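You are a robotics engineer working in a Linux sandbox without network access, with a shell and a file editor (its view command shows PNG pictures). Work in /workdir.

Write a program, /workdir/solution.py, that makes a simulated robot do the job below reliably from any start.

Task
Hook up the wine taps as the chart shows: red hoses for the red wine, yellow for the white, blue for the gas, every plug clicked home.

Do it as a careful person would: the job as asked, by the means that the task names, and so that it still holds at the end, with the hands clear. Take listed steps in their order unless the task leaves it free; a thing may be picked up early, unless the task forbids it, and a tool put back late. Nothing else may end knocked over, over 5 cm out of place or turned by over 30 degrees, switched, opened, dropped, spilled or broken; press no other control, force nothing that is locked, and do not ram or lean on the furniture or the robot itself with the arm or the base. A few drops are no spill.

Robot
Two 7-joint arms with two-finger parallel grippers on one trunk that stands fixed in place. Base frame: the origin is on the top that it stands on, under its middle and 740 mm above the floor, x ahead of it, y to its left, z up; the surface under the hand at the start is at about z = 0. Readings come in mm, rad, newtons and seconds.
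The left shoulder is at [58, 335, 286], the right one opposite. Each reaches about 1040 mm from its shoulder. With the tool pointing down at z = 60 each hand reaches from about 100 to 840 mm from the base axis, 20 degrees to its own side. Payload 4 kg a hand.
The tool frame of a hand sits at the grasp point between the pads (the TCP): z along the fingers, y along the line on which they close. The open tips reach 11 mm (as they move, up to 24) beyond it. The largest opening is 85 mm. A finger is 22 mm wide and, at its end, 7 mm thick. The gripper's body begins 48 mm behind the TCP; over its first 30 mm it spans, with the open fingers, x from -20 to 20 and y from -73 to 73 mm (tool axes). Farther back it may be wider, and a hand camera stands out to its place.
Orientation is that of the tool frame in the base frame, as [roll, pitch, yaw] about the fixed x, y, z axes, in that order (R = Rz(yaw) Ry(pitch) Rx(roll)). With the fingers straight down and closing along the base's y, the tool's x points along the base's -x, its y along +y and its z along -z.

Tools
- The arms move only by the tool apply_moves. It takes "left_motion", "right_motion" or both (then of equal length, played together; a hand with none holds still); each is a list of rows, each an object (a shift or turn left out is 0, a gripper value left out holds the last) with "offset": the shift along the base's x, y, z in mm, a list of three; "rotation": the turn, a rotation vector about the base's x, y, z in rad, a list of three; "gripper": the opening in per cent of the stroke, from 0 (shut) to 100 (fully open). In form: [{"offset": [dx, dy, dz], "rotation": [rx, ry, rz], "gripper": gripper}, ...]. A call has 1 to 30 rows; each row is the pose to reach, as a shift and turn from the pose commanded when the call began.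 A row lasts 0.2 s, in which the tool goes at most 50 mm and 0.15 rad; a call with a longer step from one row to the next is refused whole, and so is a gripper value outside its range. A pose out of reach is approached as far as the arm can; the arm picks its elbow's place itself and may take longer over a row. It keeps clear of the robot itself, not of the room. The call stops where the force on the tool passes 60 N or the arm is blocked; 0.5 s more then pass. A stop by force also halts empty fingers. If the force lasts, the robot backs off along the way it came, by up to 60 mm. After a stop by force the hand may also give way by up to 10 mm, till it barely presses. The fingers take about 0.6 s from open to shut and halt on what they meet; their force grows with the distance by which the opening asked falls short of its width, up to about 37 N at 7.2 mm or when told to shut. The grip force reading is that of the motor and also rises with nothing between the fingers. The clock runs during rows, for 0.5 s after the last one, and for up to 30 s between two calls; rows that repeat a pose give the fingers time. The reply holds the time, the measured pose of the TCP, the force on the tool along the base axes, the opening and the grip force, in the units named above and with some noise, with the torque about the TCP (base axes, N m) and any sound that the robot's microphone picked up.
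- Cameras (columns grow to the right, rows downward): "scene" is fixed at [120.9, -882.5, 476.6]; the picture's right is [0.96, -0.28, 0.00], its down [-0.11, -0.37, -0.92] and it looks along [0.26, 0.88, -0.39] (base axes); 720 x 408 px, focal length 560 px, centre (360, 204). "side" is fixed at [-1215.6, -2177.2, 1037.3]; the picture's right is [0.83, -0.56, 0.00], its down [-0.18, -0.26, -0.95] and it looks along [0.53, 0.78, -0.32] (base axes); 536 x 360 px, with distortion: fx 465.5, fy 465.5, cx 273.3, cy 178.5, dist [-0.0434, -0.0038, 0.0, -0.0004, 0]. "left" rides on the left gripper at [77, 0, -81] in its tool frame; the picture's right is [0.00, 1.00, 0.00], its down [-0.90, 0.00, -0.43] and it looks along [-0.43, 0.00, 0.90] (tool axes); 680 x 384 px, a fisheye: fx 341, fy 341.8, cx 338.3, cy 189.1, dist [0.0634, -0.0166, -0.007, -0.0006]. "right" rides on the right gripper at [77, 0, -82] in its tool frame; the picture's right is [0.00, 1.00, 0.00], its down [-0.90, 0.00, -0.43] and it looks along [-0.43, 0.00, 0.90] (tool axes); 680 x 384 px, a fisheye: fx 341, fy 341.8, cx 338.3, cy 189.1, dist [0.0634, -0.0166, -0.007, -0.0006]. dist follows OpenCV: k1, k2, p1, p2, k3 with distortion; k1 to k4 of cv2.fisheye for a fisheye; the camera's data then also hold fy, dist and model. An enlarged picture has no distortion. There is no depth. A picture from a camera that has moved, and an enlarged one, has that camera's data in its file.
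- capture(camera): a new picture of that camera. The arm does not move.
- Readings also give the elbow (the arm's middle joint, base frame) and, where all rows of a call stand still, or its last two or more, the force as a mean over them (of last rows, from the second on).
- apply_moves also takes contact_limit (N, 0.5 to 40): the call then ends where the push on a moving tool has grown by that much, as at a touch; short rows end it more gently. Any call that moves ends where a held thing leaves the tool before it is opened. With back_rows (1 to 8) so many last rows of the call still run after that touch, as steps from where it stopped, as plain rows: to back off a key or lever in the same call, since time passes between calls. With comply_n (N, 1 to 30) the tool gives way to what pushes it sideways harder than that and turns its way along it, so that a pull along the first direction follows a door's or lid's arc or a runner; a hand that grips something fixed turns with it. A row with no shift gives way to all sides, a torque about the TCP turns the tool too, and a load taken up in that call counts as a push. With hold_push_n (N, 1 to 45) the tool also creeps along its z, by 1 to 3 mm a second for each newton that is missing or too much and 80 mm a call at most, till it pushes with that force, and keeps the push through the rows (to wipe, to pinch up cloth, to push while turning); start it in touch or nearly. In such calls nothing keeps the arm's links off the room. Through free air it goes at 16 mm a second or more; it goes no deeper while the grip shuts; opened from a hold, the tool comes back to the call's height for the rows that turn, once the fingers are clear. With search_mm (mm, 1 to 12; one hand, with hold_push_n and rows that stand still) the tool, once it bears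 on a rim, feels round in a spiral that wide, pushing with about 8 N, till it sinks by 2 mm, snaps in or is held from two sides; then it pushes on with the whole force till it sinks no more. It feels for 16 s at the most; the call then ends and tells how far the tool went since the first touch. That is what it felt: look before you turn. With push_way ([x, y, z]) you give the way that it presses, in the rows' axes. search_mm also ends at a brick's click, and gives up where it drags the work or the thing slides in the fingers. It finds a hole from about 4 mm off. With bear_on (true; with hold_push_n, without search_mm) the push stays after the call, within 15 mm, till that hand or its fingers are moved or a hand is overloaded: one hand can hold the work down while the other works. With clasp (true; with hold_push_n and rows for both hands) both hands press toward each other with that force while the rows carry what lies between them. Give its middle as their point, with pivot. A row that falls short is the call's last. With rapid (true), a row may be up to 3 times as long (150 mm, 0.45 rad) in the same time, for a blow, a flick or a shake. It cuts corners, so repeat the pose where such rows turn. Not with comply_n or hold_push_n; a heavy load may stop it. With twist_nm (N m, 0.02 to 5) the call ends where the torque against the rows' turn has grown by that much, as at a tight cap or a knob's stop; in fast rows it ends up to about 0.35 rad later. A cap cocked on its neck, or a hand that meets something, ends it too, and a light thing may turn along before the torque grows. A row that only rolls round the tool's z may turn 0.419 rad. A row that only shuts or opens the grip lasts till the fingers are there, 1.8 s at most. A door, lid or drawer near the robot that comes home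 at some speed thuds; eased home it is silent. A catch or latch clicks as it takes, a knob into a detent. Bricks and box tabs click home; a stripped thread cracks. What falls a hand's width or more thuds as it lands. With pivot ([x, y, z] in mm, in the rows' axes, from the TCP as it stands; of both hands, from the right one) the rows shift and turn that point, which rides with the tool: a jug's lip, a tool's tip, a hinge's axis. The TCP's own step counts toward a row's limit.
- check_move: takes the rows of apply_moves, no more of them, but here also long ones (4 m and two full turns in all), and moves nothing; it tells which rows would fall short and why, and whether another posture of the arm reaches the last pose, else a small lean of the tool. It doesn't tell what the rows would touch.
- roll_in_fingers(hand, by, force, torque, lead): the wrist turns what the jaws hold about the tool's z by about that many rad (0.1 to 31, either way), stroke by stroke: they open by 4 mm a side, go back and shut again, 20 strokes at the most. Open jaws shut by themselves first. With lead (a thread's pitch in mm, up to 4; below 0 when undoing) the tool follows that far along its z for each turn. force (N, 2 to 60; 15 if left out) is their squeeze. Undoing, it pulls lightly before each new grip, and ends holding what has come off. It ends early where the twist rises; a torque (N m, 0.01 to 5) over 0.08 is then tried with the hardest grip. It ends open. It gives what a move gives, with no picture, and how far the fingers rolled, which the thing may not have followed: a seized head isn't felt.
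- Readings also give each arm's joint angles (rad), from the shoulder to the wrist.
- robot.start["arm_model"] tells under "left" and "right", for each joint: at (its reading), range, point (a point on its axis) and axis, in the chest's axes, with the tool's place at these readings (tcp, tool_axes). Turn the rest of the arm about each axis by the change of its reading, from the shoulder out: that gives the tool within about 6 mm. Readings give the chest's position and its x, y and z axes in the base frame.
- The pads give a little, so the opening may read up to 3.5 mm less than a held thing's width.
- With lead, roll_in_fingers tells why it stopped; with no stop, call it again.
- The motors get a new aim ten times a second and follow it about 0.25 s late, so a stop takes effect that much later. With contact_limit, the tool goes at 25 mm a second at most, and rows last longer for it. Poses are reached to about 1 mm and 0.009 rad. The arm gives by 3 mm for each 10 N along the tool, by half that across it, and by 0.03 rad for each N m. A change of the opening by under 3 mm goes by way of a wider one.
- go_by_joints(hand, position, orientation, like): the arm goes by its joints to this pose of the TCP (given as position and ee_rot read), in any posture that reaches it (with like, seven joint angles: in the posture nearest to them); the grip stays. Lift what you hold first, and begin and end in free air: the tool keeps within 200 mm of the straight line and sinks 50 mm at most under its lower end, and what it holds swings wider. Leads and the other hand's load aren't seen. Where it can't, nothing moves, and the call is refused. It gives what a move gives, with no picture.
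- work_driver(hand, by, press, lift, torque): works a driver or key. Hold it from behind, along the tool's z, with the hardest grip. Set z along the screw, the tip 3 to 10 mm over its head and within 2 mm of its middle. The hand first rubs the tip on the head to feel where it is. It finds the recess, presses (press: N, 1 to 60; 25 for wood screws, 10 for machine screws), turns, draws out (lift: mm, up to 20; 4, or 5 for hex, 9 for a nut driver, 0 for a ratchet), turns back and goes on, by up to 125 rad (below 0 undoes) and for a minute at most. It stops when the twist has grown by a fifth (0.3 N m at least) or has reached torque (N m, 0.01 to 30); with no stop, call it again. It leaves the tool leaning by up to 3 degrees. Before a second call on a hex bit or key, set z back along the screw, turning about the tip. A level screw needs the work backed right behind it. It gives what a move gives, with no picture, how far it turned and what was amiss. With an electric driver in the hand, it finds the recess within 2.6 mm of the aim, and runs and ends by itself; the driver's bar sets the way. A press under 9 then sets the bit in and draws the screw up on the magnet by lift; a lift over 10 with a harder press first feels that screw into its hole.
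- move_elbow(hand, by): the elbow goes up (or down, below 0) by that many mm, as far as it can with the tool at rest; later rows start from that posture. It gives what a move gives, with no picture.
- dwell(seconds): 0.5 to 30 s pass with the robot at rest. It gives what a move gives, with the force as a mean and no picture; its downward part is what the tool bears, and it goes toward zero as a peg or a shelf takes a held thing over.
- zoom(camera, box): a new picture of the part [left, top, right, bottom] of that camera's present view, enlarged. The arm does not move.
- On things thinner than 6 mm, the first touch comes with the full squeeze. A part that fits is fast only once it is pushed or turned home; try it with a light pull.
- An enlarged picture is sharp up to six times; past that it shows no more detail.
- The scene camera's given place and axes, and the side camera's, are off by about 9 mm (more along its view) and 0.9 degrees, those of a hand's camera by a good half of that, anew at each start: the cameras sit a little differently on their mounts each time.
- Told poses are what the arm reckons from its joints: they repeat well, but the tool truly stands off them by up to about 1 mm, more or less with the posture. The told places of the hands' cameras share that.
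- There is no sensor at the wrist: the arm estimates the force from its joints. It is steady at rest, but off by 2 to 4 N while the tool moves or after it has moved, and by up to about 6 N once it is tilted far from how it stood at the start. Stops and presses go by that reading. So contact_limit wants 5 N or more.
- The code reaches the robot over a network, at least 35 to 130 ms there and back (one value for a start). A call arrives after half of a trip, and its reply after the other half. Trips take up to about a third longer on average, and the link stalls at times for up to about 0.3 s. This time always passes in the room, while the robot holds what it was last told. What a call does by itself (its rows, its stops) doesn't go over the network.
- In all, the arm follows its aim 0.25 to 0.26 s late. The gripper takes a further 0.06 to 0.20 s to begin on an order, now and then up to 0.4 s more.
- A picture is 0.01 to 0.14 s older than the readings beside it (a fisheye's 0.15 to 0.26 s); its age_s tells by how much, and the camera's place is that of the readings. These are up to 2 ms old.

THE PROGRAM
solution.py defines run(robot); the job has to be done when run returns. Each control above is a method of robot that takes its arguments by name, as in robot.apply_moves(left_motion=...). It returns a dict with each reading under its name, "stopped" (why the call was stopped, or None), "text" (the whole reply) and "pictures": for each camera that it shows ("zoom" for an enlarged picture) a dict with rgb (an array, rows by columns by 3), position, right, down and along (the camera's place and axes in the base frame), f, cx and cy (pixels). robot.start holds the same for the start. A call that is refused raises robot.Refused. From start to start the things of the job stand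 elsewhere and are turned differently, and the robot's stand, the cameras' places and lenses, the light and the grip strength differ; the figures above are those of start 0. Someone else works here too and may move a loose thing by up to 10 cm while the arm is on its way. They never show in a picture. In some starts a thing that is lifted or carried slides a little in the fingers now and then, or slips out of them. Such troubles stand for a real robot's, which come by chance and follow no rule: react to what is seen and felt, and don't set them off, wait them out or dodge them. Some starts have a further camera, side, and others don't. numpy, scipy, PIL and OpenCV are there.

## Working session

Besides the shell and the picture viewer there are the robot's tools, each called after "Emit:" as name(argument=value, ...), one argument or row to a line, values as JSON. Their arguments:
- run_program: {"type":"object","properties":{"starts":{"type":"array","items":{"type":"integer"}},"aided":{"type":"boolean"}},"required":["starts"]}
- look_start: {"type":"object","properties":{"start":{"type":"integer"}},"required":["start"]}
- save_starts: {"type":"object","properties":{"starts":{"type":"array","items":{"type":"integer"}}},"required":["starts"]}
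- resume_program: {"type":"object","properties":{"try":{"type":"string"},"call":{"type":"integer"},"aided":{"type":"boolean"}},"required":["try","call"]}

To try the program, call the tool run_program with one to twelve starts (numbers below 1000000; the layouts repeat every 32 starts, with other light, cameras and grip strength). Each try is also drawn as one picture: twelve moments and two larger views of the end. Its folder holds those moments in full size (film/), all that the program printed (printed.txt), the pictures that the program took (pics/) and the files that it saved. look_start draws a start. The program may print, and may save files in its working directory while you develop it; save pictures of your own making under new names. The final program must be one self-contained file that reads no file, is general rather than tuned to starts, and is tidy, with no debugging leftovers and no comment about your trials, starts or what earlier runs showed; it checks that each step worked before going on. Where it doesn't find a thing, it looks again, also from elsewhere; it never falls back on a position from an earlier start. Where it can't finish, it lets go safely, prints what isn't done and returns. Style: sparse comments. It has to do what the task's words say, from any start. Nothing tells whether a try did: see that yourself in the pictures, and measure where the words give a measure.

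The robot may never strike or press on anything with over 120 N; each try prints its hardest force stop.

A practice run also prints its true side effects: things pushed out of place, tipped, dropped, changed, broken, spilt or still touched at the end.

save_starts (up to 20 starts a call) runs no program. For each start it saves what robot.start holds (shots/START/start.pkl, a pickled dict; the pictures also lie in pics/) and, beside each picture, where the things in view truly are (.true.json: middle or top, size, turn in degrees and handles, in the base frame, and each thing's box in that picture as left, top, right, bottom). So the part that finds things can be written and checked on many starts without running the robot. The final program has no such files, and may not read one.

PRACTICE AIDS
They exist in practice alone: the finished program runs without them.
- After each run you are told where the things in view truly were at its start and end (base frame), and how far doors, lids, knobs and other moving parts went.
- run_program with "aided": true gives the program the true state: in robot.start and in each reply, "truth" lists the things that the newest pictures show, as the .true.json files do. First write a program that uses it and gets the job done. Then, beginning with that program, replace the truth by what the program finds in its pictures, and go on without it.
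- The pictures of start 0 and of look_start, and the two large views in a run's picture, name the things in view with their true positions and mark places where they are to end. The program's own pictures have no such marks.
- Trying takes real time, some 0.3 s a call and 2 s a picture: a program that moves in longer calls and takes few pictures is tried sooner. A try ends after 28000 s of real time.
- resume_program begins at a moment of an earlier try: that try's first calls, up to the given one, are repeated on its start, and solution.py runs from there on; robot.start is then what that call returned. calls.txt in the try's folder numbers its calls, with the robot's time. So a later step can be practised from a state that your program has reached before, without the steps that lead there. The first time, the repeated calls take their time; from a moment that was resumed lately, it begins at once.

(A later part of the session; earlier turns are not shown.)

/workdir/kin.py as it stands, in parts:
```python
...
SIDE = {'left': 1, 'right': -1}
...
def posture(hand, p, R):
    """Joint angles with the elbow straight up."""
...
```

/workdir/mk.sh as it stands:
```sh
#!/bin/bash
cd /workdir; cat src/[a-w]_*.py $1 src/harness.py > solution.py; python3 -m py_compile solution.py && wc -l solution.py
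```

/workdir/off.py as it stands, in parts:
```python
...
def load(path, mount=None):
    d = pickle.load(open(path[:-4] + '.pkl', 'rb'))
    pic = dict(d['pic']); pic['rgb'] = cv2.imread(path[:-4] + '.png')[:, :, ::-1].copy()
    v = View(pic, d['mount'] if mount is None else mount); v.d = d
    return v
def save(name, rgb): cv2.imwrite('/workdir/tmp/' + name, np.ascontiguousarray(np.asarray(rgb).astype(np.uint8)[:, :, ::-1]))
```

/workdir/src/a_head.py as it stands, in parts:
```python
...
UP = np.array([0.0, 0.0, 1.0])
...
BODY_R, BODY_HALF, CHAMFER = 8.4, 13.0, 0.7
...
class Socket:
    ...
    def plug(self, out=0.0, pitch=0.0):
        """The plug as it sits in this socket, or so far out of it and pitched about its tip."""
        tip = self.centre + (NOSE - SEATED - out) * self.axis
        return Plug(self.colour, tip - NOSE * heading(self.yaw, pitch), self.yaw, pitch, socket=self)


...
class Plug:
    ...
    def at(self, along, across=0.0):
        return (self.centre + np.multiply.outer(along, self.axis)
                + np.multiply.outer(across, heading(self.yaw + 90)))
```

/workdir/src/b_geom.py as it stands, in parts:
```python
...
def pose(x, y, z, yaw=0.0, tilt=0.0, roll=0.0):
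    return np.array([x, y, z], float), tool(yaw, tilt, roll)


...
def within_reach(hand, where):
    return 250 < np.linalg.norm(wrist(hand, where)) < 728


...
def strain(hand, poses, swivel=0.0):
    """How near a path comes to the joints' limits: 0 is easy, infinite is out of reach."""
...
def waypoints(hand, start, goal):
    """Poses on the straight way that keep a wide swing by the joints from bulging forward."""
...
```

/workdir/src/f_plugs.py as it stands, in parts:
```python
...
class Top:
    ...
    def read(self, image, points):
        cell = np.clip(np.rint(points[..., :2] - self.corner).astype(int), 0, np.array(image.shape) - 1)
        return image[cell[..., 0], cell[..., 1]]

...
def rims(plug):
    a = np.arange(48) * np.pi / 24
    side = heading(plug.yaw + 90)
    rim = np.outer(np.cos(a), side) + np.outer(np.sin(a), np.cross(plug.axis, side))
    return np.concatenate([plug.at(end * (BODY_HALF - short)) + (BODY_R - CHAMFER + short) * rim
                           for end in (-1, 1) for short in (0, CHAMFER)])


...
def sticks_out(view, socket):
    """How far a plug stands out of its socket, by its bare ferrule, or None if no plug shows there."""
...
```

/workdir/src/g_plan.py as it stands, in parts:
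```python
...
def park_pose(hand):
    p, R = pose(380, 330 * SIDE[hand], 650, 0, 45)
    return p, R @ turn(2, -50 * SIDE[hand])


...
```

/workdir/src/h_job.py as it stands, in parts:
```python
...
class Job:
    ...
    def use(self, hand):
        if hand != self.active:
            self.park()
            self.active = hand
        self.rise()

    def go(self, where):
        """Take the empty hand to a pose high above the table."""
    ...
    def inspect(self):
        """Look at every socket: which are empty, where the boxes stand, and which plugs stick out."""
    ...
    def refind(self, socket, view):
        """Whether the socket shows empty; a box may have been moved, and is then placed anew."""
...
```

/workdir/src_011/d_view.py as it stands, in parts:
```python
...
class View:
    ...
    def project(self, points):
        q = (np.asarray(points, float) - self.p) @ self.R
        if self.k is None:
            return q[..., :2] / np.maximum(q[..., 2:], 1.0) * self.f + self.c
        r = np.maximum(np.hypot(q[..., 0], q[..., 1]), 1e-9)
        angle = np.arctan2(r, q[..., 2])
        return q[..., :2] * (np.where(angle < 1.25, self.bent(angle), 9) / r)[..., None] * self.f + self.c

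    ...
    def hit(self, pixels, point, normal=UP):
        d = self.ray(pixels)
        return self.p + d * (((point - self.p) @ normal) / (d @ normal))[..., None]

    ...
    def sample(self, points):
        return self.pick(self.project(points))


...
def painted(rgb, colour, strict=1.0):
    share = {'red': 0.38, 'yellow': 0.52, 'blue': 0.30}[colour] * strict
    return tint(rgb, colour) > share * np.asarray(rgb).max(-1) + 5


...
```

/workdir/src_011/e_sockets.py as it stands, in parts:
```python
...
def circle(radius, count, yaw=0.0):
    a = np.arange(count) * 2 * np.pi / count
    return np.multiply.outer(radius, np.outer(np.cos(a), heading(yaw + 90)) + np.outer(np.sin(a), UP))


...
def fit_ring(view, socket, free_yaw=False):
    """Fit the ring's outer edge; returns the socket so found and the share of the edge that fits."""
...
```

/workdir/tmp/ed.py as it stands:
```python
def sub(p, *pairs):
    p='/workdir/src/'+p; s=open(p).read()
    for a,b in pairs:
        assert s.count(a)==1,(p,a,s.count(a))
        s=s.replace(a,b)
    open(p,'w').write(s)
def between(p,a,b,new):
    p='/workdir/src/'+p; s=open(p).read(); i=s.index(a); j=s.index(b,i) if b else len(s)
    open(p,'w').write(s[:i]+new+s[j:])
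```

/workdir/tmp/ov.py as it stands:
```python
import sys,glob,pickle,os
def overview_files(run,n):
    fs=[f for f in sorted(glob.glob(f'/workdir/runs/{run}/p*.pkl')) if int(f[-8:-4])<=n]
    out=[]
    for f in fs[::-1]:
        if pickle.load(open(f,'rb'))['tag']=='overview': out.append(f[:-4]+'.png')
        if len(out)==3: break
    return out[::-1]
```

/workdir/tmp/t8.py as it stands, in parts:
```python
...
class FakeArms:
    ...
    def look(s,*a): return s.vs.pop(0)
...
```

```bash
cd /workdir && cat src/h_job.py src/harness.py
```

```text
# ---------------------------------------------------------------- the job

class Job:
    def __init__(self, robot):
        self.arms = Arms(robot)
        self.bench = Bench([Socket('', np.array([370.0, 0, SOCKET_Z]))])
        self.sockets = []
        self.active = None
        self.parked, self.calibrated = set(), set()
        self.attempts = []
        self.in_doubt = False

    def prepare(self):
        for hand in SIDE:
            if hand not in self.parked:
                p, R = self.arms.pose(hand)
                self.arms.try_move(hand, (np.array([290, p[1], 430.0]), R))
        for hand in SIDE:
            if hand not in self.parked:
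                self.arms.swing_to(hand, park_pose(hand))
                self.parked.add(hand)
        for hand in ('right', 'left'):
            if hand not in self.calibrated:
                self.use(hand)
                self.calibrate()
            if not self.sockets[0].partner:
                self.consult_chart()

    def rise(self):
        """Lift the empty hand out from among the hoses; if one catches, go back and change the opening."""
        arms, hand = self.arms, self.active
        start = arms.aim[hand]
        if start[0][2] > 250:
            return
        above = shifted(start, [-6, 0, max(30, 90 - start[0][2])])
        perch = self.bench.perch(hand, above)
        for opening in (50, 10, 70):
            if not arms.try_move(hand, above, shifted(above, 0.4 * (perch[0] - above[0])), step=10, contact_limit=8):
                break
            dbg('CAUGHT')
            arms.try_move(hand, above, shifted(start, 4 * UP), step=10, contact_limit=12)
            arms.grip(hand, opening)
        arms.try_move(hand, perch)

    def park(self):
        if self.active:
            self.rise()
            self.arms.swing_to(self.active, park_pose(self.active))
            self.active = None

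    def use(self, hand):
        if hand != self.active:
            self.park()
            self.active = hand
        self.rise()

    def go(self, where):
        """Take the empty hand to a pose high above the table."""
        self.use(self.active or 'right')
        if self.arms.width(self.active) < STROKE - 3:
            self.arms.grip(self.active, STROKE)
        if strain(self.active, [self.arms.aim[self.active], where]) < 1 and self.arms.is_upright(self.active):
            if not self.arms.try_move(self.active, where, step=50):
                return
        self.arms.swing_to(self.active, where)

    def calibrate(self):
        """Sight the sockets from many sides, which gives their places and the camera's true mount."""
        arms, hand, side = self.arms, self.active, SIDE[self.active]
        sightings = []
        stations = [(200, 300, 10), (0, 300, 10), (-200, 300, 10), (330, 300, 5), (-180, 260, 20), (100, 260, 20)]
        for k, (y, z, tilt) in enumerate(stations):
            self.go(pose(255, y * side, z, 0, tilt))
            sightings += sight_rings(arms.look(hand))
            sockets = adjust(sightings)[1] if sightings else []
            if len(sockets) >= (5 if self.sockets else sum(SOCKETS.values())) and k > 0:
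                break
        if not sockets:
            raise Setback('no socket was found')
        x = np.median([s.centre[0] for s in sockets])
        self.go(pose(x - 110, -20 * side, 280, 0, 10))
        for back, y, z, yaw, tilt in ((105, -20, 175, 0, 25), (100, -10, 140, -25, 20), (100, -50, 140, 25, 20),
                                      (70, -20, 140, 0, 0), (115, -40, 125, 0, 40)):
            arms.move(hand, pose(x - back, y * side, z, yaw * side, tilt))
            sightings += sight_rings(arms.look(hand))
        mount, sockets, error = adjust(sightings)
        dbg('calibrated', hand, mount, round(error, 2), ' '.join(f'{k.colour[0]}{k.centre[:2]}' for k in sockets))
        if error > 0.6:
            raise Setback('the sightings of the sockets do not agree')
        arms.mount[hand] = mount
        if not self.sockets:
            if any(sum(s.colour == colour for s in sockets) != count for colour, count in SOCKETS.items()):
                raise Setback('not all sockets were found')
            self.sockets, self.bench = sockets, Bench(sockets)
            for socket in sockets[:2]:
                socket.on_box = True
        self.calibrated.add(hand)

    def consult_chart(self):
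        middle = np.median([s.centre for s in self.sockets], axis=0)
        for aside, z in ((20, 380), (-20, 400), (50, 350), (0, 430)):
            self.go(pose(self.bench.face - 110, middle[1] + aside, z, 0, 35))
            view = self.arms.look(self.active, middle + [220, 20, 135], 460)
            pairs = read_chart(view, [s.colour for s in self.sockets])
            if pairs:
                for i, j in pairs:
                    self.sockets[i].partner, self.sockets[j].partner = self.sockets[j], self.sockets[i]
                return
        raise Setback('the chart could not be read')

    def stations(self, aside=0):
        """Three places across the table, each with a heading that spares the wrist; the nearest comes first."""
        side, here = SIDE[self.active], self.arms.aim[self.active][0][1]
        ys = np.array([250, 25, -200]) + aside
        stations = [(side * y, side * max(0, y - 200) / 4) for y in ys]
        return stations if side * here > ys[1] else stations[::-1]

    def overview(self, afresh):
        """Look over the table; afresh counts the tries that came to nothing and varies the places."""
        tops = []
        for back, (y, yaw) in zip((110, 170, 110), self.stations((0, 25, -25, 50)[afresh % 4])):
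            self.go(pose(self.bench.face - back, y, 285 + 20 * (afresh % 3), yaw, -13))
            view = self.arms.look(self.active)
            tops.append(Top(view, (240, view.p[1]), np.array([230, 480])))
        self.bench.survey(tops)

    def inspect(self):
        """Look at every socket: which are empty, where the boxes stand, and which plugs stick out."""
        arms, stations, proud = self.arms, self.stations(), []
        arms.heard.clear()
        for y, yaw in stations:
            self.go(pose(self.bench.face - 130, y, 270, yaw, 5))
            for socket in self.sockets:
                if y != min((other for other, _ in stations), key=lambda other: abs(other - socket.centre[1])):
                    continue
                view = arms.look(self.active, socket.plug().centre, 80)
                out = sticks_out(view, socket)
                dbg('inspect', self.sockets.index(socket), socket.filled, out)
                if out is None and self.refind(socket, view):
                    socket.filled = False
                elif out is not None:
                    socket.filled = out < 3 + 3 * socket.on_box
                    proud += [] if socket.filled else [socket.plug(out)]
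        self.in_doubt = False
        return proud

    def refind(self, socket, view):
        """Whether the socket shows empty; a box may have been moved, and is then placed anew."""
        if socket.on_box:
            view = self.arms.look(self.active)
        reach = 130 if socket.on_box else 8
        steps = np.arange(-reach, reach, 1.5)
        for spot in spot_rings(view, socket.centre[0] + steps, socket.centre[1] + steps):
            ring, share = fit_ring(view, spot)
            nearest = min((s for s in self.sockets if s.colour == ring.colour),
                          key=lambda s: np.linalg.norm(s.centre - ring.centre) + 1e3 * (s is not socket and s.on_box))
            if ring.colour == socket.colour and share > 0.6 and (
                    nearest is socket or np.linalg.norm(nearest.centre - ring.centre) > 25):
                if socket.on_box:
                    socket.centre = ring.centre
                return True
        return False

    def tried(self, plug):
        return sum(colour == plug.colour and np.linalg.norm(centre - plug.centre) < 20
                   for colour, centre in self.attempts)

    def next_step(self):
        """Connect the handiest plug, or else free one that cannot be picked up where it lies."""
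        bench, steps = self.bench, []
        for plug, socket in bench.choices():
            points, tried = bench.obstacles(plug), self.tried(plug)
            cost = (bench.hindrance(plug, socket) + 60 * tried - 10 * socket.on_box - 300 * socket.partner.filled
                    + np.linalg.norm(plug.centre - socket.centre) / 20)
            aside = bench.side_step(plug, points)
            if aside is None:
                trouble, aside = 200 + crowding(points, plug.centre, plug.yaw, BODY_OPENING) / 4, np.zeros(3)
            else:
                trouble = 1.5 * np.linalg.norm(aside) + 130 * (tried % 3 == 2)
            steps += [(cost + trouble, plug, socket, aside), (cost + 120, plug, socket, None)]
            dbg('choice', plug.colour[0], plug.centre.round(), self.sockets.index(socket), round(cost), round(trouble), aside)
        for _, plug, socket, aside in sorted(steps, key=lambda step: step[0]):
            if aside is not None:
                ways = bench.ways_to_connect(plug, socket, aside, self.active, 4)
                if ways:
                    return self.connect(plug, socket, aside, ways)
            else:
                shifts = list(itertools.islice(bench.shifts(plug, socket, self.active), 1 + 3 * self.tried(plug)))
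                if shifts:
                    return self.shift(plug, *shifts[-1])
        self.in_doubt = True
        raise Setback('no plug that could go in next was found')

    def line_up(self, plug, ways):
        self.attempts.append((plug.colour, plug.centre))
        for way in ways:
            self.use(way.hand)
            self.arms.swing_to(way.hand, way.path[0], way.swivel)
            dbg('way', way.hand, way.tilt, way.roll, way.swivel, round(way.cost, 2))
            if self.arms.can_follow(way.hand, way.path[1:]):
                return way
        raise Setback('no arm reaches')

    def look_closely(self, plug, way):
        views = []
        for where in way.path[1:3]:
            self.arms.move(way.hand, where, opening=BODY_OPENING)
            views.append(self.arms.look(way.hand, plug.centre, 100))
        found, share = fit_plug(views, plug)
        dbg('fit', plug.centre, round(plug.yaw), '->', found and (found.centre, round(found.yaw, 1), round(found.pitch, 1)), round(share, 2))
        if share < 0.35 or np.linalg.norm((found.centre - plug.centre)[:2]) > 25:
            raise Setback('the plug is not where it was')
        return found

    def take(self, hand, grasp, opening, aside=np.zeros(3)):
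        arms = self.arms
        if aside.any():
            arms.move(hand, shifted(grasp, aside + 55 * UP), shifted(grasp, aside + 18 * UP), step=15)
            stopped = arms.try_move(hand, shifted(grasp, 18 * UP), step=4, contact_limit=9)
            dbg('aside', arms.look(hand) and arms.readings[hand + '_contact_force'], stopped)
            if stopped:
                raise Setback('what hangs over the plug does not give way')
        arms.settle(hand, shifted(grasp, 18 * UP))
        arms.try_move(hand, grasp, step=5, contact_limit=9)
        dbg('down', round(arms.pose(hand)[0][2] - grasp[0][2], 1))
        if arms.pose(hand)[0][2] - grasp[0][2] > 4:
            raise Setback('the fingers came down on something')
        least, most = (15, 18.6) if opening == BODY_OPENING else (3, 11.5)
        if not least < arms.grip(hand, 0) < most:
            dbg('width', arms.width(hand))
            arms.grip(hand, opening)
            raise Setback('the fingers did not close on the right thing')

    def carry(self, hand, *poses):
        stopped = self.arms.try_move(hand, *poses, step=25, contact_limit=10)
        if self.arms.width(hand) < 3:
            raise Setback('the plug slipped out of the fingers')
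        if stopped:
            raise Setback(stopped)

    def shift(self, plug, spot, ways):
        dbg('SHIFT', plug.colour, plug.centre, spot, ways[0].path[-1][0] - ways[0].path[3][0])
        way = self.line_up(plug, ways)
        arms, hand, grasp = self.arms, way.hand, way.path[3]
        opening = BODY_OPENING if spot is None else HOSE_OPENING
        if spot is None:
            grasp = grasp_pose(self.look_closely(plug, way), way.tilt)
        else:
            arms.move(hand, *way.path[1:3], opening=opening)
            grasp = shifted(grasp, hose_offset(arms.look(hand, spot, 100), plug.colour, spot, grasp[1][:, 1]))
        self.take(hand, grasp, opening)
        try:
            arms.try_move(hand, *way.path[4:], step=10, contact_limit=7)
        finally:
            arms.grip(hand, opening + 6)

    def connect(self, plug, socket, aside, ways):
        dbg('CONNECT', plug.colour, plug.centre, self.sockets.index(socket), aside)
        way = self.line_up(plug, ways)
        arms, hand = self.arms, way.hand
        plug = self.look_closely(plug, way)
        grasp = grasp_pose(plug, way.tilt)
        self.take(hand, grasp, BODY_OPENING, aside)
        hold, lift = Hold(arms.pose(hand), plug), self.bench.lift(grasp, aside)
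        hold.offset[1] = 0.0
        try:
            dbg(arms.look(hand, plug.centre, 60) and 'held')
            self.carry(hand, *lift)
            self.insert(hand, hold, socket, way.roll)
        except Setback:
            if arms.width(hand) > 3:
                below = [where for where in lift[::-1] if where[0][2] < arms.aim[hand][0][2] + 30]
                arms.try_move(hand, *below, shifted(grasp, 4 * UP), step=25, contact_limit=10)
            raise
        finally:
            arms.grip(hand, BODY_OPENING + 6)

    def insert(self, hand, hold, socket, roll):
        arms = self.arms
        self.carry(hand, self.bench.lookout(hold, socket, roll))
        if socket.on_box:
            ring, share = fit_ring(arms.look(hand, socket.centre, 70), socket, free_yaw=True)
            dbg('ring', ring.centre - socket.centre, round(ring.yaw, 1), round(share, 2))
            if share < 0.45:
                self.in_doubt = True
                raise Setback('the box is not where it was')
            socket.centre, socket.yaw = ring.centre, ring.yaw
        before = hold.pose(socket.plug(30), roll)
        self.carry(hand, before)
        # The push makes the wrist give and the plug's nose dip, so the nose starts a little high.
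        for pitch, raised in ((2.5, -0.5), (7.5, -1), (-2.5, -1), (2.5, 4), (2.5, -5)):
            arms.settle(hand, shifted(hold.pose(socket.plug(17, pitch), roll), raised * UP))
            dbg(arms.look(hand, socket.plug(17).centre, 60) and 'aimed')
            if self.push_home(hand, hold, socket):
                return
            arms.move(hand, shifted(arms.aim[hand], -18 * socket.axis), before, step=8)
            if arms.width(hand) < 15:
                break
        self.in_doubt = True
        raise Setback('the plug did not click home')

    def push_home(self, hand, hold, socket):
        arms = self.arms
        reply = arms.play(hand, [{}] * 5, hold_push_n=20, search_mm=6, push_way=socket.axis.tolist())
        arms.aim[hand] = p, R = arms.pose(hand)
        dbg('pushed', p + R @ hold.offset - socket.plug().centre, 'snap' in reply['text'])
        socket.filled = any(line.startswith('heard') and 'snap' in line for line in reply['text'].splitlines())
        if socket.filled and socket.on_box:
            socket.centre = np.append((p + R @ hold.offset + (SEATED - 1) * socket.axis)[:2], SOCKET_Z)
        return socket.filled

    def press_in(self, plug):
        """Push home a plug that sticks out of its socket."""
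        dbg('PRESS', plug.colour, plug.centre)
        self.in_doubt = True
        options = [(abs(tilt - 25) / 40, tilt, 0) for tilt in range(0, 36, 5)]
        way = self.line_up(plug, self.bench.easiest(
            lambda hand, tilt, _: self.bench.approach(hand, grasp_pose(plug, tilt)), options, self.active, 4))
        self.arms.move(way.hand, *way.path[1:3], opening=BODY_OPENING)
        self.take(way.hand, way.path[3], BODY_OPENING)
        try:
            self.push_home(way.hand, Hold(way.path[3], plug), plug.socket)
        finally:
            self.arms.grip(way.hand, BODY_OPENING + 6)

    def advance(self, afresh):
        """Do the next thing that is open; returns whether all plugs were seen to be home."""
        self.prepare()
        if self.in_doubt or all(s.filled for s in self.sockets) or any('pop' in sound for sound in self.arms.heard):
            proud = [plug for plug in self.inspect() if self.tried(plug) < 3]
            if proud:
                self.press_in(proud[0])
            if proud or all(s.filled for s in self.sockets):
                return not proud
        self.overview(afresh)
        if not any('pop' in sound for sound in self.arms.heard):
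            self.next_step()
        return False

    def work(self):
        setbacks = 0
        for _ in range(70):
            try:
                if self.advance(setbacks):
                    return
                setbacks = 0
            except Setback as setback:
                print('Setback:', setback)
                dbg('SETBACK', setback)
                setbacks += 1
                if setbacks > 10:
                    return

    def stand_clear(self):
        for _ in range(3):
            try:
                return self.park()
            except Setback as setback:
                print('Setback:', setback)

    def report(self):
        if not self.sockets:
            return 'Not done: the sockets were not found, and no hose is connected.'
        empty = [f'{s.colour} socket {k} from the left' for k, s in enumerate(self.sockets, 1) if not s.filled]
        if empty:
            return 'Not done: no plug is home in ' + ', '.join(empty) + '.'
        return 'Done: every plug clicked home as the chart shows.'


def run(robot):
    job = Job(robot)
    try:
        job.work()
    finally:
        job.stand_clear()
        print(job.report())


# ======== development harness
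_run = run
def run(robot):
    import sys, json, time, traceback, pickle
    out = sys.stdout
    sys.stdout = open('log.txt', 'w', buffering=1)
    np.set_printoptions(precision=1, suppress=True, linewidth=200)
    calls = open('calls_full.txt', 'w', buffering=1)
    class Spy:
        start = robot.start; Refused = robot.Refused; n = 0; clock = 0
        def __getattr__(self, name):
            def f(**kw):
                Spy.n += 1
                try: r = getattr(robot, name)(**kw)
                except robot.Refused as e:
                    print(f'  [{Spy.n}] REFUSED {name} {e}'); raise
                h = kw.get('hand') or kw.get('camera') or ('left' if 'left_motion' in kw else 'right' if 'right_motion' in kw else None)
                Spy.clock = r.get('clock', Spy.clock)
                notes = [l for l in r['text'].split('\n') if not l.startswith(('left_', 'right_', 'chest', 'clock', 'left joints', 'right joints', 'head', 'taken', 'every row')) and 'f, cx and cy' not in l]
                s = f'[{Spy.n}] t={Spy.clock} {name} {h} ' + ' '.join(f'{k}={v}' for k, v in kw.items() if k in ('contact_limit', 'hold_push_n', 'search_mm', 'box'))
                if h and h + '_position' in r:
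                    s += f" p={r[h+'_position']} rpy={r[h+'_ee_rot']} F={r[h+'_contact_force']} w={r[h+'_grip_width']} g={r[h+'_grasp_force']} q={r[h+'_joint angles']}"
                calls.write(s + ' ' + ' | '.join(notes) + '\n')
                if notes: print(f'  [{Spy.n}] t={Spy.clock}', name, ' | '.join(n[:130] for n in notes))
                if r.get('pictures'):
                    pic = list(r['pictures'].values())[0]
                    job = JOB[0] if JOB else None
                    cv2.imwrite(f'p{Spy.n:04d}.png', pic['rgb'][:, :, ::-1])
                    pickle.dump(dict(pic={k: v for k, v in pic.items() if k != 'rgb'}, hand=h, truth=r.get('truth'), tag=sys._getframe(3).f_code.co_name,
                                     mount=job.arms.mount[h].copy(), pose=job.arms.pose(h), width=job.arms.width(h),
                                     sockets=[(s.colour, s.centre, s.yaw, s.filled) for s in job.sockets]), open(f'p{Spy.n:04d}.pkl', 'wb'))
                    Spy.truth = r.get('truth')
                return r
            return f
    JOB = []
    init = Job.__init__
    def spy_init(self, *a): init(self, *a); JOB.append(self)
    Job.__init__ = spy_init
    globals()['SPY'] = Spy
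    t0 = time.time(); c0 = time.process_time()
    try:
        _run(Spy())
    except Exception:
        traceback.print_exc(file=sys.stdout); traceback.print_exc(file=out)
    print('END real', round(time.time() - t0), 'cpu', round(time.process_time() - c0), 'calls', Spy.n, 'clock', Spy.clock)
    sys.stdout = out
    lines = open('log.txt').read().split('\n')
    print('\n'.join(l[:150] for l in lines if l.startswith(('Done', 'Not done', 'END'))))
def dbg(*a):
    print(f'  [{SPY.n}]', *a)
```

```bash
cd /workdir && cat off.py tmp/ed.py && cat tmp/t9.py && cat tmp/t16.py && ls runs | tail -12
```

```text
import glob, pickle, sys, os
src = ''.join(open(f).read() for f in sorted(glob.glob('/workdir/src/[a-w]_*.py')))
exec(compile(src, 'src', 'exec'), globals())
np.set_printoptions(precision=1, suppress=True, linewidth=200)
def load(path, mount=None):
    d = pickle.load(open(path[:-4] + '.pkl', 'rb'))
    pic = dict(d['pic']); pic['rgb'] = cv2.imread(path[:-4] + '.png')[:, :, ::-1].copy()
    v = View(pic, d['mount'] if mount is None else mount); v.d = d
    return v
def save(name, rgb): cv2.imwrite('/workdir/tmp/' + name, np.ascontiguousarray(np.asarray(rgb).astype(np.uint8)[:, :, ::-1]))
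def sub(p, *pairs):
    p='/workdir/src/'+p; s=open(p).read()
    for a,b in pairs:
        assert s.count(a)==1,(p,a,s.count(a))
        s=s.replace(a,b)
    open(p,'w').write(s)
def between(p,a,b,new):
    p='/workdir/src/'+p; s=open(p).read(); i=s.index(a); j=s.index(b,i) if b else len(s)
    open(p,'w').write(s[:i]+new+s[j:])
import sys
a=sys.argv[1:]; sys.argv=sys.argv[:1]
exec(open('/workdir/tmp/t8.py').read()); exec(open('/workdir/tmp/ov.py').read())
j,vs=replay(overview_files(a[0],int(a[1]))); save('m.png',draw(j,vs))
exec(open('/workdir/off.py').read())
rows=[]
for run in ['011_start4','011_start10','011_start15','011_start14']:
    fs=[f for f in sorted(glob.glob(f'runs/{run}/p*.pkl')) if pickle.load(open(f,'rb'))['tag']=='inspect'][:10]
    ims=[]; res=[]
    for f in fs:
        v=load(f); c=v.hit([v.rgb.shape[1]/2,v.rgb.shape[0]/2],45*UP)
        k=min(range(10),key=lambda k:np.linalg.norm(v.d['sockets'][k][1]-[13,0,0]-c)); col,cen,yaw,filled=v.d['sockets'][k]
        s=Socket(col,cen,yaw); p=s.plug()
        a=np.arange(-45,16,0.25); b=np.arange(-15,15,0.25)
        P=p.at(a[:,None]+0*b,b+0*a[:,None])+0*UP
        im=v.sample(P+2*UP); ims.append(cv2.resize(im,(180,360))[::-1,::-1])
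    rows.append(np.hstack(ims))
save('m.png',np.vstack(rows))
009_start9
010_start0
010_start12
010_start4
011_start10
011_start12
011_start14
011_start15
011_start4
011_start5
011_start8
011_start9
```

```bash
cd /workdir && cat > tmp/t20.py <<'E'
exec(open('/workdir/off.py').read())
def dbg(*a): pass
# sticks_out on inspect pictures
for run in sorted(glob.glob(sys.argv[1])):
    out=[]
    for f in sorted(glob.glob(run+'/p*.pkl')):
        d=pickle.load(open(f,'rb'))
        if d['tag']!='inspect' or d['pic'].get('model')=='fisheye': continue
        v=load(f); c=v.hit([v.rgb.shape[1]/2,v.rgb.shape[0]/2],45*UP)
        k=min(range(10),key=lambda k:np.linalg.norm(d['sockets'][k][1]-[13,0,0]-c)); col,cen,yaw,filled=d['sockets'][k]
        o=sticks_out(v,Socket(col,cen,yaw))
        out.append(f"{f[-8:-4]}:{k}{'F' if filled else 'e'}={None if o is None else round(o,1)}")
    print(run,' '.join(out))
E
timeout 250 python3 tmp/t20.py 'runs/011_*'; cat tmp/t8.py
```

```text
runs/011_start10 0624:7F=-0.5 0625:8F=-1.2 0626:9F=-1.2 0629:3F=-1.0 0630:4F=-1.5 0631:5F=-1.2 0632:6F=-1.5 0635:0F=-2.0 0636:1F=-1.8 0637:2F=-1.0
runs/011_start12 
runs/011_start14 0881:0F=None 0882:1F=-1.0 0883:2F=None 0886:3F=-0.5 0887:4F=-0.5 0888:5F=-0.5 0889:6F=-0.8 0892:7F=-0.2 0893:8F=-0.2 0894:9F=None
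runs/011_start15 0430:6F=0.8 0431:7e=None 0432:8e=None 0433:9F=None 0436:2F=0.5 0437:3F=-0.2 0438:4e=None 0439:5e=None 0442:0F=-1.5 0443:1F=-1.0 0632:5F=1.8 0633:6F=1.5 0634:7F=None 0635:8F=None 0636:9F=None 0639:2F=3.0 0640:3F=2.2 0641:4F=2.0 0644:0F=2.0 0645:1F=2.8
runs/011_start4 1057:6F=-1.5 1058:7F=-0.5 1059:8F=-1.5 1060:9F=None 1063:2F=-1.2 1064:3F=-1.5 1065:4F=-1.0 1066:5F=None 1069:0F=-0.8 1070:1F=0.5
runs/011_start5 0993:0F=None 0994:1F=-1.0 0995:2F=None 0998:3F=-0.5 0999:4F=None 1000:5F=0.5 1001:6F=-0.5 1004:7F=-0.2 1005:8F=0.5 1006:9F=None
runs/011_start8 
runs/011_start9 
exec(open('/workdir/off.py').read()); import time
def dbg(*a): print(*a)
class FakeArms:
    def __init__(s,vs): s.vs=list(vs); s.aim={'left':pose(300,0,300),'right':pose(300,0,300)}
    def look(s,*a): return s.vs.pop(0)
def replay(files,hand='right'):
    vs=[load(f) for f in files]; j=Job.__new__(Job); j.arms=FakeArms(vs); j.active=hand; j.misses=[]; j.go=lambda w:None
    S=j.sockets=[Socket(c,p,y,k<2,None,f) for k,(c,p,y,f) in enumerate(vs[0].d['sockets'])]
    for i,k in [(0, 2), (1, 3), (4, 7), (5, 8), (6, 9)]: S[i].partner,S[k].partner=S[k],S[i]
    j.bench=Bench(S); j.stations=lambda a:[(0,0)]*len(vs)
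    j.attempt=lambda p,a,*r: print('->',a.__name__,p.colour,p.centre,r[0] if a.__name__=='shift' else S.index(r[0]),r[1][0].hand,r[1][0].tilt,r[1][0].path[-1][0]-r[1][0].path[3][0])
    t=time.time(); j.overview(0); t1=time.time(); j.next_step(); print('time',round(t1-t,1),round(time.time()-t1,1)); return j,vs
def draw(j,vs):
    x,y=np.meshgrid(np.arange(460,100,-1.),np.arange(520,-520,-1.),indexing='ij'); P=np.dstack([x,y,np.full_like(y,8.5)])
    k=abs(y[...,None]-np.array([v.p[1] for v in vs])).argmin(-1); im=np.choose(k[...,None],[v.sample(P) for v in vs])
    cl=np.zeros_like(im)
    pts=np.concatenate(list(j.bench.clutter.values())); pts=pts[np.argsort(pts[:,2])]
    for px,py,pz in pts:
        if 100<px<460 and abs(py)<518: cl[int(460-px):int(462-px),int(520-py):int(522-py)]=cv2.applyColorMap(np.uint8([[pz*5+25]]),cv2.COLORMAP_JET)[0,0,::-1]
    return np.vstack([im,cl])
if len(sys.argv)>1:
    j,vs=replay([f'runs/{sys.argv[1]}/p{int(n):04d}.png' for n in sys.argv[2:]]); save('m.png',draw(j,vs))
```

```bash
cd /workdir && cat > tmp/t21.py <<'E'
exec(open('/workdir/off.py').read())
import kin
print([n for n in dir(kin) if not n.startswith('_')])
for hand in SIDE:
    s=SIDE[hand]
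    for goal in [pose(306,250*s,285,12.5*s,-13), pose(306,-200*s,285,0,-13), pose(300,-170*s,300,40,20), pose(300,0,300,150,20), pose(300,0,300,-150,20)]:
        a=park_pose(hand)
        ws=list(waypoints(hand,a,goal))
        print(hand, goal[0], 'q7', [round(posture(hand,w)[6],2) for w in [a,*ws,goal]], [ (w[0], within_reach(hand,w)) for w in ws])
    for face in (365,416,440):
      for aside in (0,25,-25,50):
        ys=np.array([250,25,-200])+aside
        st=[(s*y,s*max(0,y-200)/4) for y in ys]
        print(hand,face,aside,[ (round(strain(hand,[pose(face-b,y,z,yaw,t)]),2)) for z,t,bs in ((285,-13,(110,170,110)),(325,-13,(110,170,110)),(270,5,(130,130,130))) for b,(y,yaw) in zip(bs,st)])
E
timeout 250 python3 tmp/t21.py
```

```text
['FORE', 'Rot', 'SIDE', 'UPPER', 'WRIST', 'fk', 'np', 'posture', 'ry', 'rz']
left [306. 250. 285.] q7 [np.float64(2.27), np.float64(2.75)] []
left [ 306. -200.  285.] q7 [np.float64(2.27), np.float64(2.18), np.float64(2.09)] [(array([343. ,  65. , 467.5]), np.True_)]
left [ 300. -170.  300.] q7 [np.float64(2.27), np.float64(1.71), np.float64(1.16)] [(array([340.,  80., 475.]), np.True_)]
left [300.   0. 300.] q7 [np.float64(2.27), np.float64(0.97), np.float64(-0.33)] [(array([340., 165., 475.]), np.True_)]
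left [300.   0. 300.] q7 [np.float64(2.27), np.float64(0.56), np.float64(-1.14)] [(array([340., 165., 475.]), np.True_)]
left 365 0 [np.float64(0.21), 0.0, 0.0, np.float64(0.18), 0.0, np.float64(0.12), 0.0, 0.0, 0.0]
left 365 25 [np.float64(0.23), 0.0, 0.0, np.float64(0.2), 0.0, np.float64(0.04), np.float64(0.0), 0.0, 0.0]
left 365 -25 [np.float64(0.21), 0.0, np.float64(0.03), np.float64(0.17), 0.0, np.float64(0.31), 0.0, 0.0, 0.0]
left 365 50 [np.float64(0.27), 0.0, 0.0, np.float64(0.23), 0.0, np.float64(0.0), np.float64(0.0), 0.0, 0.0]
left 416 0 [np.float64(0.31), 0.0, np.float64(0.06), np.float64(0.28), 0.0, np.float64(0.41), 0.0, 0.0, 0.0]
left 416 25 [np.float64(0.29), 0.0, np.float64(0.0), np.float64(0.25), 0.0, np.float64(0.19), 0.0, 0.0, 0.0]
left 416 -25 [np.float64(0.35), 0.0, np.float64(0.21), np.float64(0.31), 0.0, np.float64(0.9), 0.0, 0.0, 0.0]
left 416 50 [np.float64(0.27), 0.0, 0.0, np.float64(0.23), 0.0, np.float64(0.08), 0.0, 0.0, 0.0]
left 440 0 [np.float64(0.35), 0.0, np.float64(0.15), np.float64(0.32), 0.0, np.float64(0.68), 0.0, 0.0, 0.0]
left 440 25 [np.float64(0.31), 0.0, np.float64(0.04), np.float64(0.27), 0.0, np.float64(0.33), 0.0, 0.0, 0.0]
left 440 -25 [np.float64(0.42), 0.0, np.float64(0.43), np.float64(0.38), 0.0, inf, np.float64(0.0), 0.0, 0.0]
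left 440 50 [np.float64(0.27), 0.0, np.float64(0.0), np.float64(0.23), 0.0, np.float64(0.16), 0.0, 0.0, 0.0]
right [ 306. -250.  285.] q7 [np.float64(2.27), np.float64(2.75)] []
right [306. 200. 285.] q7 [np.float64(2.27), np.float64(2.18), np.float64(2.09)] [(array([343. , -65. , 467.5]), np.True_)]
right [300. 170. 300.] q7 [np.float64(2.27), np.float64(2.4), np.float64(2.54)] [(array([340., -80., 475.]), np.True_)]
right [300.   0. 300.] q7 [np.float64(2.27), np.float64(0.56), np.float64(-1.14)] [(array([ 340., -165.,  475.]), np.True_)]
right [300.   0. 300.] q7 [np.float64(2.27), np.float64(0.97), np.float64(-0.33)] [(array([ 340., -165.,  475.]), np.True_)]
right 365 0 [np.float64(0.21), 0.0, 0.0, np.float64(0.18), 0.0, np.float64(0.12), 0.0, 0.0, 0.0]
right 365 25 [np.float64(0.23), 0.0, 0.0, np.float64(0.2), 0.0, np.float64(0.04), np.float64(0.0), 0.0, 0.0]
right 365 -25 [np.float64(0.21), 0.0, np.float64(0.03), np.float64(0.17), 0.0, np.float64(0.31), 0.0, 0.0, 0.0]
right 365 50 [np.float64(0.27), 0.0, 0.0, np.float64(0.23), 0.0, np.float64(0.0), np.float64(0.0), 0.0, 0.0]
right 416 0 [np.float64(0.31), 0.0, np.float64(0.06), np.float64(0.28), 0.0, np.float64(0.41), 0.0, 0.0, 0.0]
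right 416 25 [np.float64(0.29), 0.0, np.float64(0.0), np.float64(0.25), 0.0, np.float64(0.19), 0.0, 0.0, 0.0]
right 416 -25 [np.float64(0.35), 0.0, np.float64(0.21), np.float64(0.31), 0.0, np.float64(0.9), 0.0, 0.0, 0.0]
right 416 50 [np.float64(0.27), 0.0, 0.0, np.float64(0.23), 0.0, np.float64(0.08), 0.0, 0.0, 0.0]
right 440 0 [np.float64(0.35), 0.0, np.float64(0.15), np.float64(0.32), 0.0, np.float64(0.68), 0.0, 0.0, 0.0]
right 440 25 [np.float64(0.31), 0.0, np.float64(0.04), np.float64(0.27), 0.0, np.float64(0.33), 0.0, 0.0, 0.0]
right 440 -25 [np.float64(0.42), 0.0, np.float64(0.43), np.float64(0.38), 0.0, inf, np.float64(0.0), 0.0, 0.0]
right 440 50 [np.float64(0.27), 0.0, np.float64(0.0), np.float64(0.23), 0.0, np.float64(0.16), 0.0, 0.0, 0.0]
```

```bash
cd /workdir && cat > tmp/t22.py <<'E'
exec(open('/workdir/off.py').read())
def dbg(*a): pass
items=[a.split(':') for a in sys.argv[1:]]
ims=[]
for run,n in items:
    f=f'runs/{run}/p{int(n):04d}.pkl'; v=load(f); d=v.d
    c=v.hit([v.rgb.shape[1]/2,v.rgb.shape[0]/2],45*UP)
    k=min(range(10),key=lambda k:np.linalg.norm(d['sockets'][k][1]-[13,0,0]-c)); col,cen,yaw,filled=d['sockets'][k]
    s=Socket(col,cen,yaw); p=s.plug()
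    im=v.rgb.copy()
    for P in rims(p)[::2]:
        cv2.circle(im,tuple(np.rint(v.project(P)).astype(int)),1,(0,255,0),-1)
    for a in range(-4,-42,-2):
        cv2.circle(im,tuple(np.rint(v.project(p.at(a)+4.5*UP)).astype(int)),1,(255,255,255),-1)
    print(run,n,k,v.p,cen,im.shape)
    ims.append(cv2.resize(im,(360,360)))
while len(ims)%4: ims.append(ims[0]*0)
save('m.png',np.vstack([np.hstack(ims[i:i+4]) for i in range(0,len(ims),4)]))
E
timeout 250 python3 tmp/t22.py 011_start14:881 011_start14:883 011_start14:894 011_start15:433 011_start15:634 011_start15:635 011_start15:639 011_start15:645 011_start4:1060 011_start4:1066 011_start5:993 011_start5:999
```

```text
011_start14 881 0 [200.7 203.  343.4] [414.1 335.   45. ] (680, 680, 3)
011_start14 883 2 [200.7 203.  343.4] [413.9 104.7  45. ] (680, 680, 3)
011_start14 894 9 [ 202.2 -231.5  342.8] [ 414.1 -390.7   45. ] (680, 680, 3)
011_start15 433 9 [ 205.1 -230.6  339.6] [ 416.5 -440.7   45. ] (680, 680, 3)
011_start15 634 7 [ 206.5 -200.2  343.5] [ 417.2 -258.6   45. ] (680, 680, 3)
011_start15 635 8 [ 206.5 -200.2  343.4] [ 416.4 -322.7   45. ] (680, 680, 3)
011_start15 639 2 [206.5  24.3 343.2] [417.8  55.4  45. ] (680, 680, 3)
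011_start15 645 1 [207.3 234.4 342.8] [418.4 169.8  45. ] (680, 680, 3)
011_start4 1060 9 [ 199.6 -198.   343.4] [ 413.5 -389.1   45. ] (680, 680, 3)
011_start4 1066 5 [199.4  26.5 343.2] [413.3 -44.3  45. ] (680, 680, 3)
011_start5 993 0 [201.7 202.5 339.4] [415.2 334.9  45. ] (680, 680, 3)
011_start5 999 4 [201.8 -23.  338.2] [415.3   4.   45. ] (680, 680, 3)
```

View /workdir/tmp/m.png

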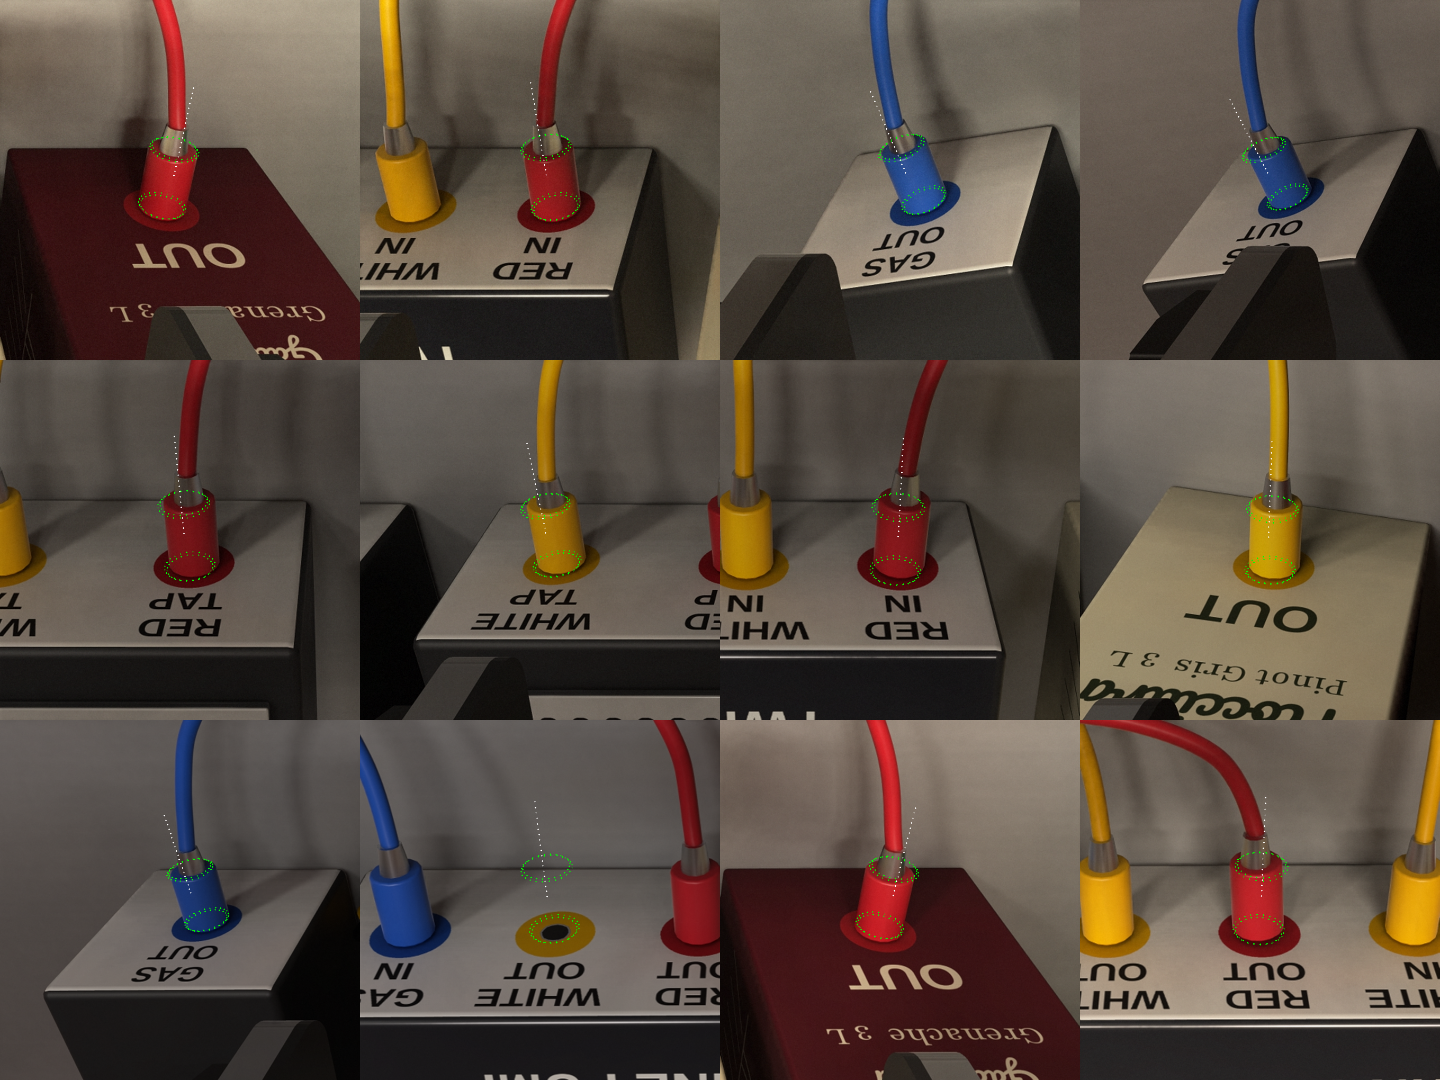

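```bash
cd /workdir && cat > tmp/e1.py <<'E'
exec(open('/workdir/tmp/ed.py').read())
between('f_plugs.py','def sticks_out',None,'''def sticks_out(view, socket):
    """How far a plug stands out of its socket, by its bare ferrule, or None if no plug shows there."""
    ring, share = fit_ring(view, socket)
    seated = (ring if share > 0.35 else socket).plug()
    along, across = np.meshgrid(np.arange(-4.0, -42, -0.25), np.arange(-14.0, 15), indexing='ij')
    own = painted(view.sample(seated.at(along, across) + 4.5 * UP), socket.colour, 0.8)
    middle = own[:, 13:16].mean(1) > 0.5
    rear = np.argmin(middle)
    if rear < 12 or middle[rear + 8:rear + 28].mean() > 0.3 or own[rear + 52:rear + 68].any(1).sum() < 8:
        return None
    return -along[rear, 0] - BODY_HALF
''')
E
python3 tmp/e1.py; sed -i 's/o=sticks_out(v,Socket(col,cen,yaw))/o=sticks_out(v,Socket(col,cen,yaw)); r,sh=fit_ring(v,Socket(col,cen,yaw))/; s/round(o,1)}")/round(o,1)}({sh:.1f},{(r.centre-cen)[0]:.1f})")/' tmp/t20.py; timeout 250 python3 tmp/t20.py 'runs/011_*'
```

```text
runs/011_start10 0624:7F=0.5(0.8,1.1) 0625:8F=0.0(0.8,1.1) 0626:9F=-0.5(0.8,0.8) 0629:3F=-1.0(0.3,-2.4) 0630:4F=-0.2(0.8,1.3) 0631:5F=-0.2(0.7,1.4) 0632:6F=-0.2(0.8,1.2) 0635:0F=-0.2(0.8,1.6) 0636:1F=-1.8(0.0,-0.7) 0637:2F=-0.2(0.7,0.7)
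runs/011_start12 
runs/011_start14 0881:0F=0.0(0.7,0.7) 0882:1F=-1.0(0.0,-1.7) 0883:2F=-0.5(0.8,0.5) 0886:3F=-0.2(0.7,0.3) 0887:4F=-0.2(0.8,0.3) 0888:5F=0.0(0.8,0.3) 0889:6F=-0.2(0.8,0.4) 0892:7F=0.0(0.8,0.3) 0893:8F=0.2(0.7,0.3) 0894:9F=0.2(0.8,0.3)
runs/011_start15 0430:6F=0.0(0.8,-0.8) 0431:7e=None(1.0,-0.8) 0432:8e=None(1.0,-0.0) 0433:9F=0.0(0.8,-0.4) 0436:2F=0.2(0.8,-0.0) 0437:3F=-0.2(0.5,-0.1) 0438:4e=None(1.0,0.2) 0439:5e=None(1.0,0.1) 0442:0F=0.2(0.7,1.7) 0443:1F=-1.0(0.0,-0.2) 0632:5F=-0.2(0.6,-1.9) 0633:6F=-0.2(0.8,-1.8) 0634:7F=-0.5(0.8,-1.9) 0635:8F=0.2(0.7,-1.3) 0636:9F=0.0(0.8,-1.6) 0639:2F=0.2(0.8,-2.7) 0640:3F=-0.2(0.7,-2.5) 0641:4F=-0.5(0.8,-2.5) 0644:0F=0.0(0.8,-2.2) 0645:1F=0.0(0.5,-2.6)
runs/011_start4 1057:6F=-0.2(0.8,1.1) 1058:7F=0.2(0.8,0.8) 1059:8F=-0.8(0.7,0.8) 1060:9F=0.0(0.8,0.4) 1063:2F=-0.2(0.8,1.1) 1064:3F=-0.5(0.8,0.9) 1065:4F=0.0(0.8,1.0) 1066:5F=None(1.0,1.0) 1069:0F=-0.5(0.8,0.4) 1070:1F=-0.5(0.5,-0.8)
runs/011_start5 0993:0F=-0.2(0.8,1.2) 0994:1F=-1.0(0.0,-1.3) 0995:2F=-0.2(0.8,0.6) 0998:3F=-0.2(0.7,0.3) 0999:4F=2.0(0.8,0.1) 1000:5F=0.8(0.7,0.2) 1001:6F=-0.2(0.8,0.3) 1004:7F=-0.2(0.8,-0.0) 1005:8F=0.2(0.8,-0.0) 1006:9F=0.2(0.8,0.3)
runs/011_start8 
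runs/011_start9 
```

```bash
cd /workdir && cat > tmp/e1.py <<'E'
exec(open('/workdir/tmp/ed.py').read())
between('h_job.py','    def inspect(self):','    def refind(','''    def inspect(self):
        """Look at every socket: which are empty, where the boxes stand, and which plugs stick out."""
        self.arms.heard.clear()
        self.unseen, proud = list(self.sockets), []
        for back, aside in ((130, 0), (100, 40)):
            stations = self.stations(aside)
            for y, yaw in stations:
                for socket in list(self.unseen):
                    if y != min((other for other, _ in stations), key=lambda other: abs(other - socket.centre[1])):
                        continue
                    self.go(pose(self.bench.face - back, y, 270, yaw, 5))
                    view = self.arms.look(self.active, socket.plug().centre, 80)
                    out = sticks_out(view, socket)
                    dbg('inspect', self.sockets.index(socket), socket.filled, out)
                    if out is None and not self.refind(socket, view):
                        continue
                    self.unseen.remove(socket)
                    socket.filled = out is not None and out < 3 + 2 * socket.on_box
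                    if out is not None and not socket.filled:
                        proud.append(socket.plug(out))
        self.in_doubt = False
        return proud

''')
sub('h_job.py',("""        self.use(self.active or 'right')
        if self.arms.width""","""        self.use(self.active or 'right')
        if all(np.allclose(a, b) for a, b in zip(self.arms.aim[self.active], where)):
            return
        if self.arms.width"""),
("""        self.attempts = []
""","""        self.attempts, self.unseen = [], []
"""),
("""        return 'Done: every""","""        if self.unseen:
            return f'Done, but {len(self.unseen)} of the plugs were only heard, not seen, to be home.'
        return 'Done: every"""))
E
python3 tmp/e1.py; ./mk.sh
python3 - <<'E'
s=open('/workdir/tmp/t8.py').read()
s=s.replace("j.misses=[]","j.attempts=[]")
i=s.index("    j.attempt=lambda"); k=s.index("\n",i)
s=s[:i]+"""    j.connect=lambda p,so,aside,ways: print('-> connect',p.colour,p.centre,S.index(so),aside,ways[0].hand,ways[0].tilt)
    j.shift=lambda p,spot,ways: print('-> shift',p.colour,p.centre,spot,ways[0].hand,ways[0].tilt,ways[0].path[-1][0]-ways[0].path[3][0])"""+s[k:]
open('/workdir/tmp/t8.py','w').write(s)
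E
cat tmp/ov.py; grep -E "SHIFT|CONNECT" runs/011_start8/log.txt | head -30
```

```text
1418 solution.py
import sys,glob,pickle,os
def overview_files(run,n):
    fs=[f for f in sorted(glob.glob(f'/workdir/runs/{run}/p*.pkl')) if int(f[-8:-4])<=n]
    out=[]
    for f in fs[::-1]:
        if pickle.load(open(f,'rb'))['tag']=='overview': out.append(f[:-4]+'.png')
        if len(out)==3: break
    return out[::-1]
  [42] CONNECT yellow [357.5 126.1   8.4] 3
  [78] SHIFT yellow [357.4 248.1   8.4] [314.4 240.9] [-36. -12.   2.]
  [101] SHIFT yellow [332.3 251.4   8.4] [305.7 241. ] [-12. -12.   2.]
  [126] SHIFT yellow [328.1 250.7   8.4] [283.  232.8] [-12. -12.   2.]
  [150] SHIFT yellow [320.4 260.4   8.4] [294.4 245.4] [  0. -12.   2.]
  [174] CONNECT yellow [326.5 253.8   8.4] 1
  [210] CONNECT yellow [286.8  18.6   8.4] 5
  [244] CONNECT yellow [332.  -86.5   8.4] 8
  [280] CONNECT blue [ 299.3 -181.3    8.4] 6
  [337] CONNECT blue [ 343.4 -255.6    8.4] 9
  [376] SHIFT red [355.4 286.5   8.4] [215.6 268.4] [-48. -48.   2.]
  [399] SHIFT red [307.  250.3   8.4] [219.8 233.3] [-24. -12.   2.]
  [421] SHIFT red [284.  234.5   8.4] [219.9 222.2] [-72.  24.   2.]
  [447] SHIFT red [336.5 462.2   8.4] [185.6 442. ] [-72. -60.   2.]
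  [462] SHIFT red [343.2 362.5   8.4] [280.1 355.9] [-24.  24.   2.]
  [488] SHIFT red [319.1 387.9   8.4] [266.3 379.2] [-36.1   1.3   2. ]
  [514] SHIFT red [312.5 456.7   8.4] [239.9 468. ] [-12.  96.   2.]
  [537] CONNECT red [219.2 273.2   8.4] 4
  [572] SHIFT red [250.4 220.3   8.4] [254.8 157.1] [ 48. -12.   2.]
  [594] SHIFT red [287.6 189.6   8.4] [304.4 144. ] [-96. -36.   2.]
```

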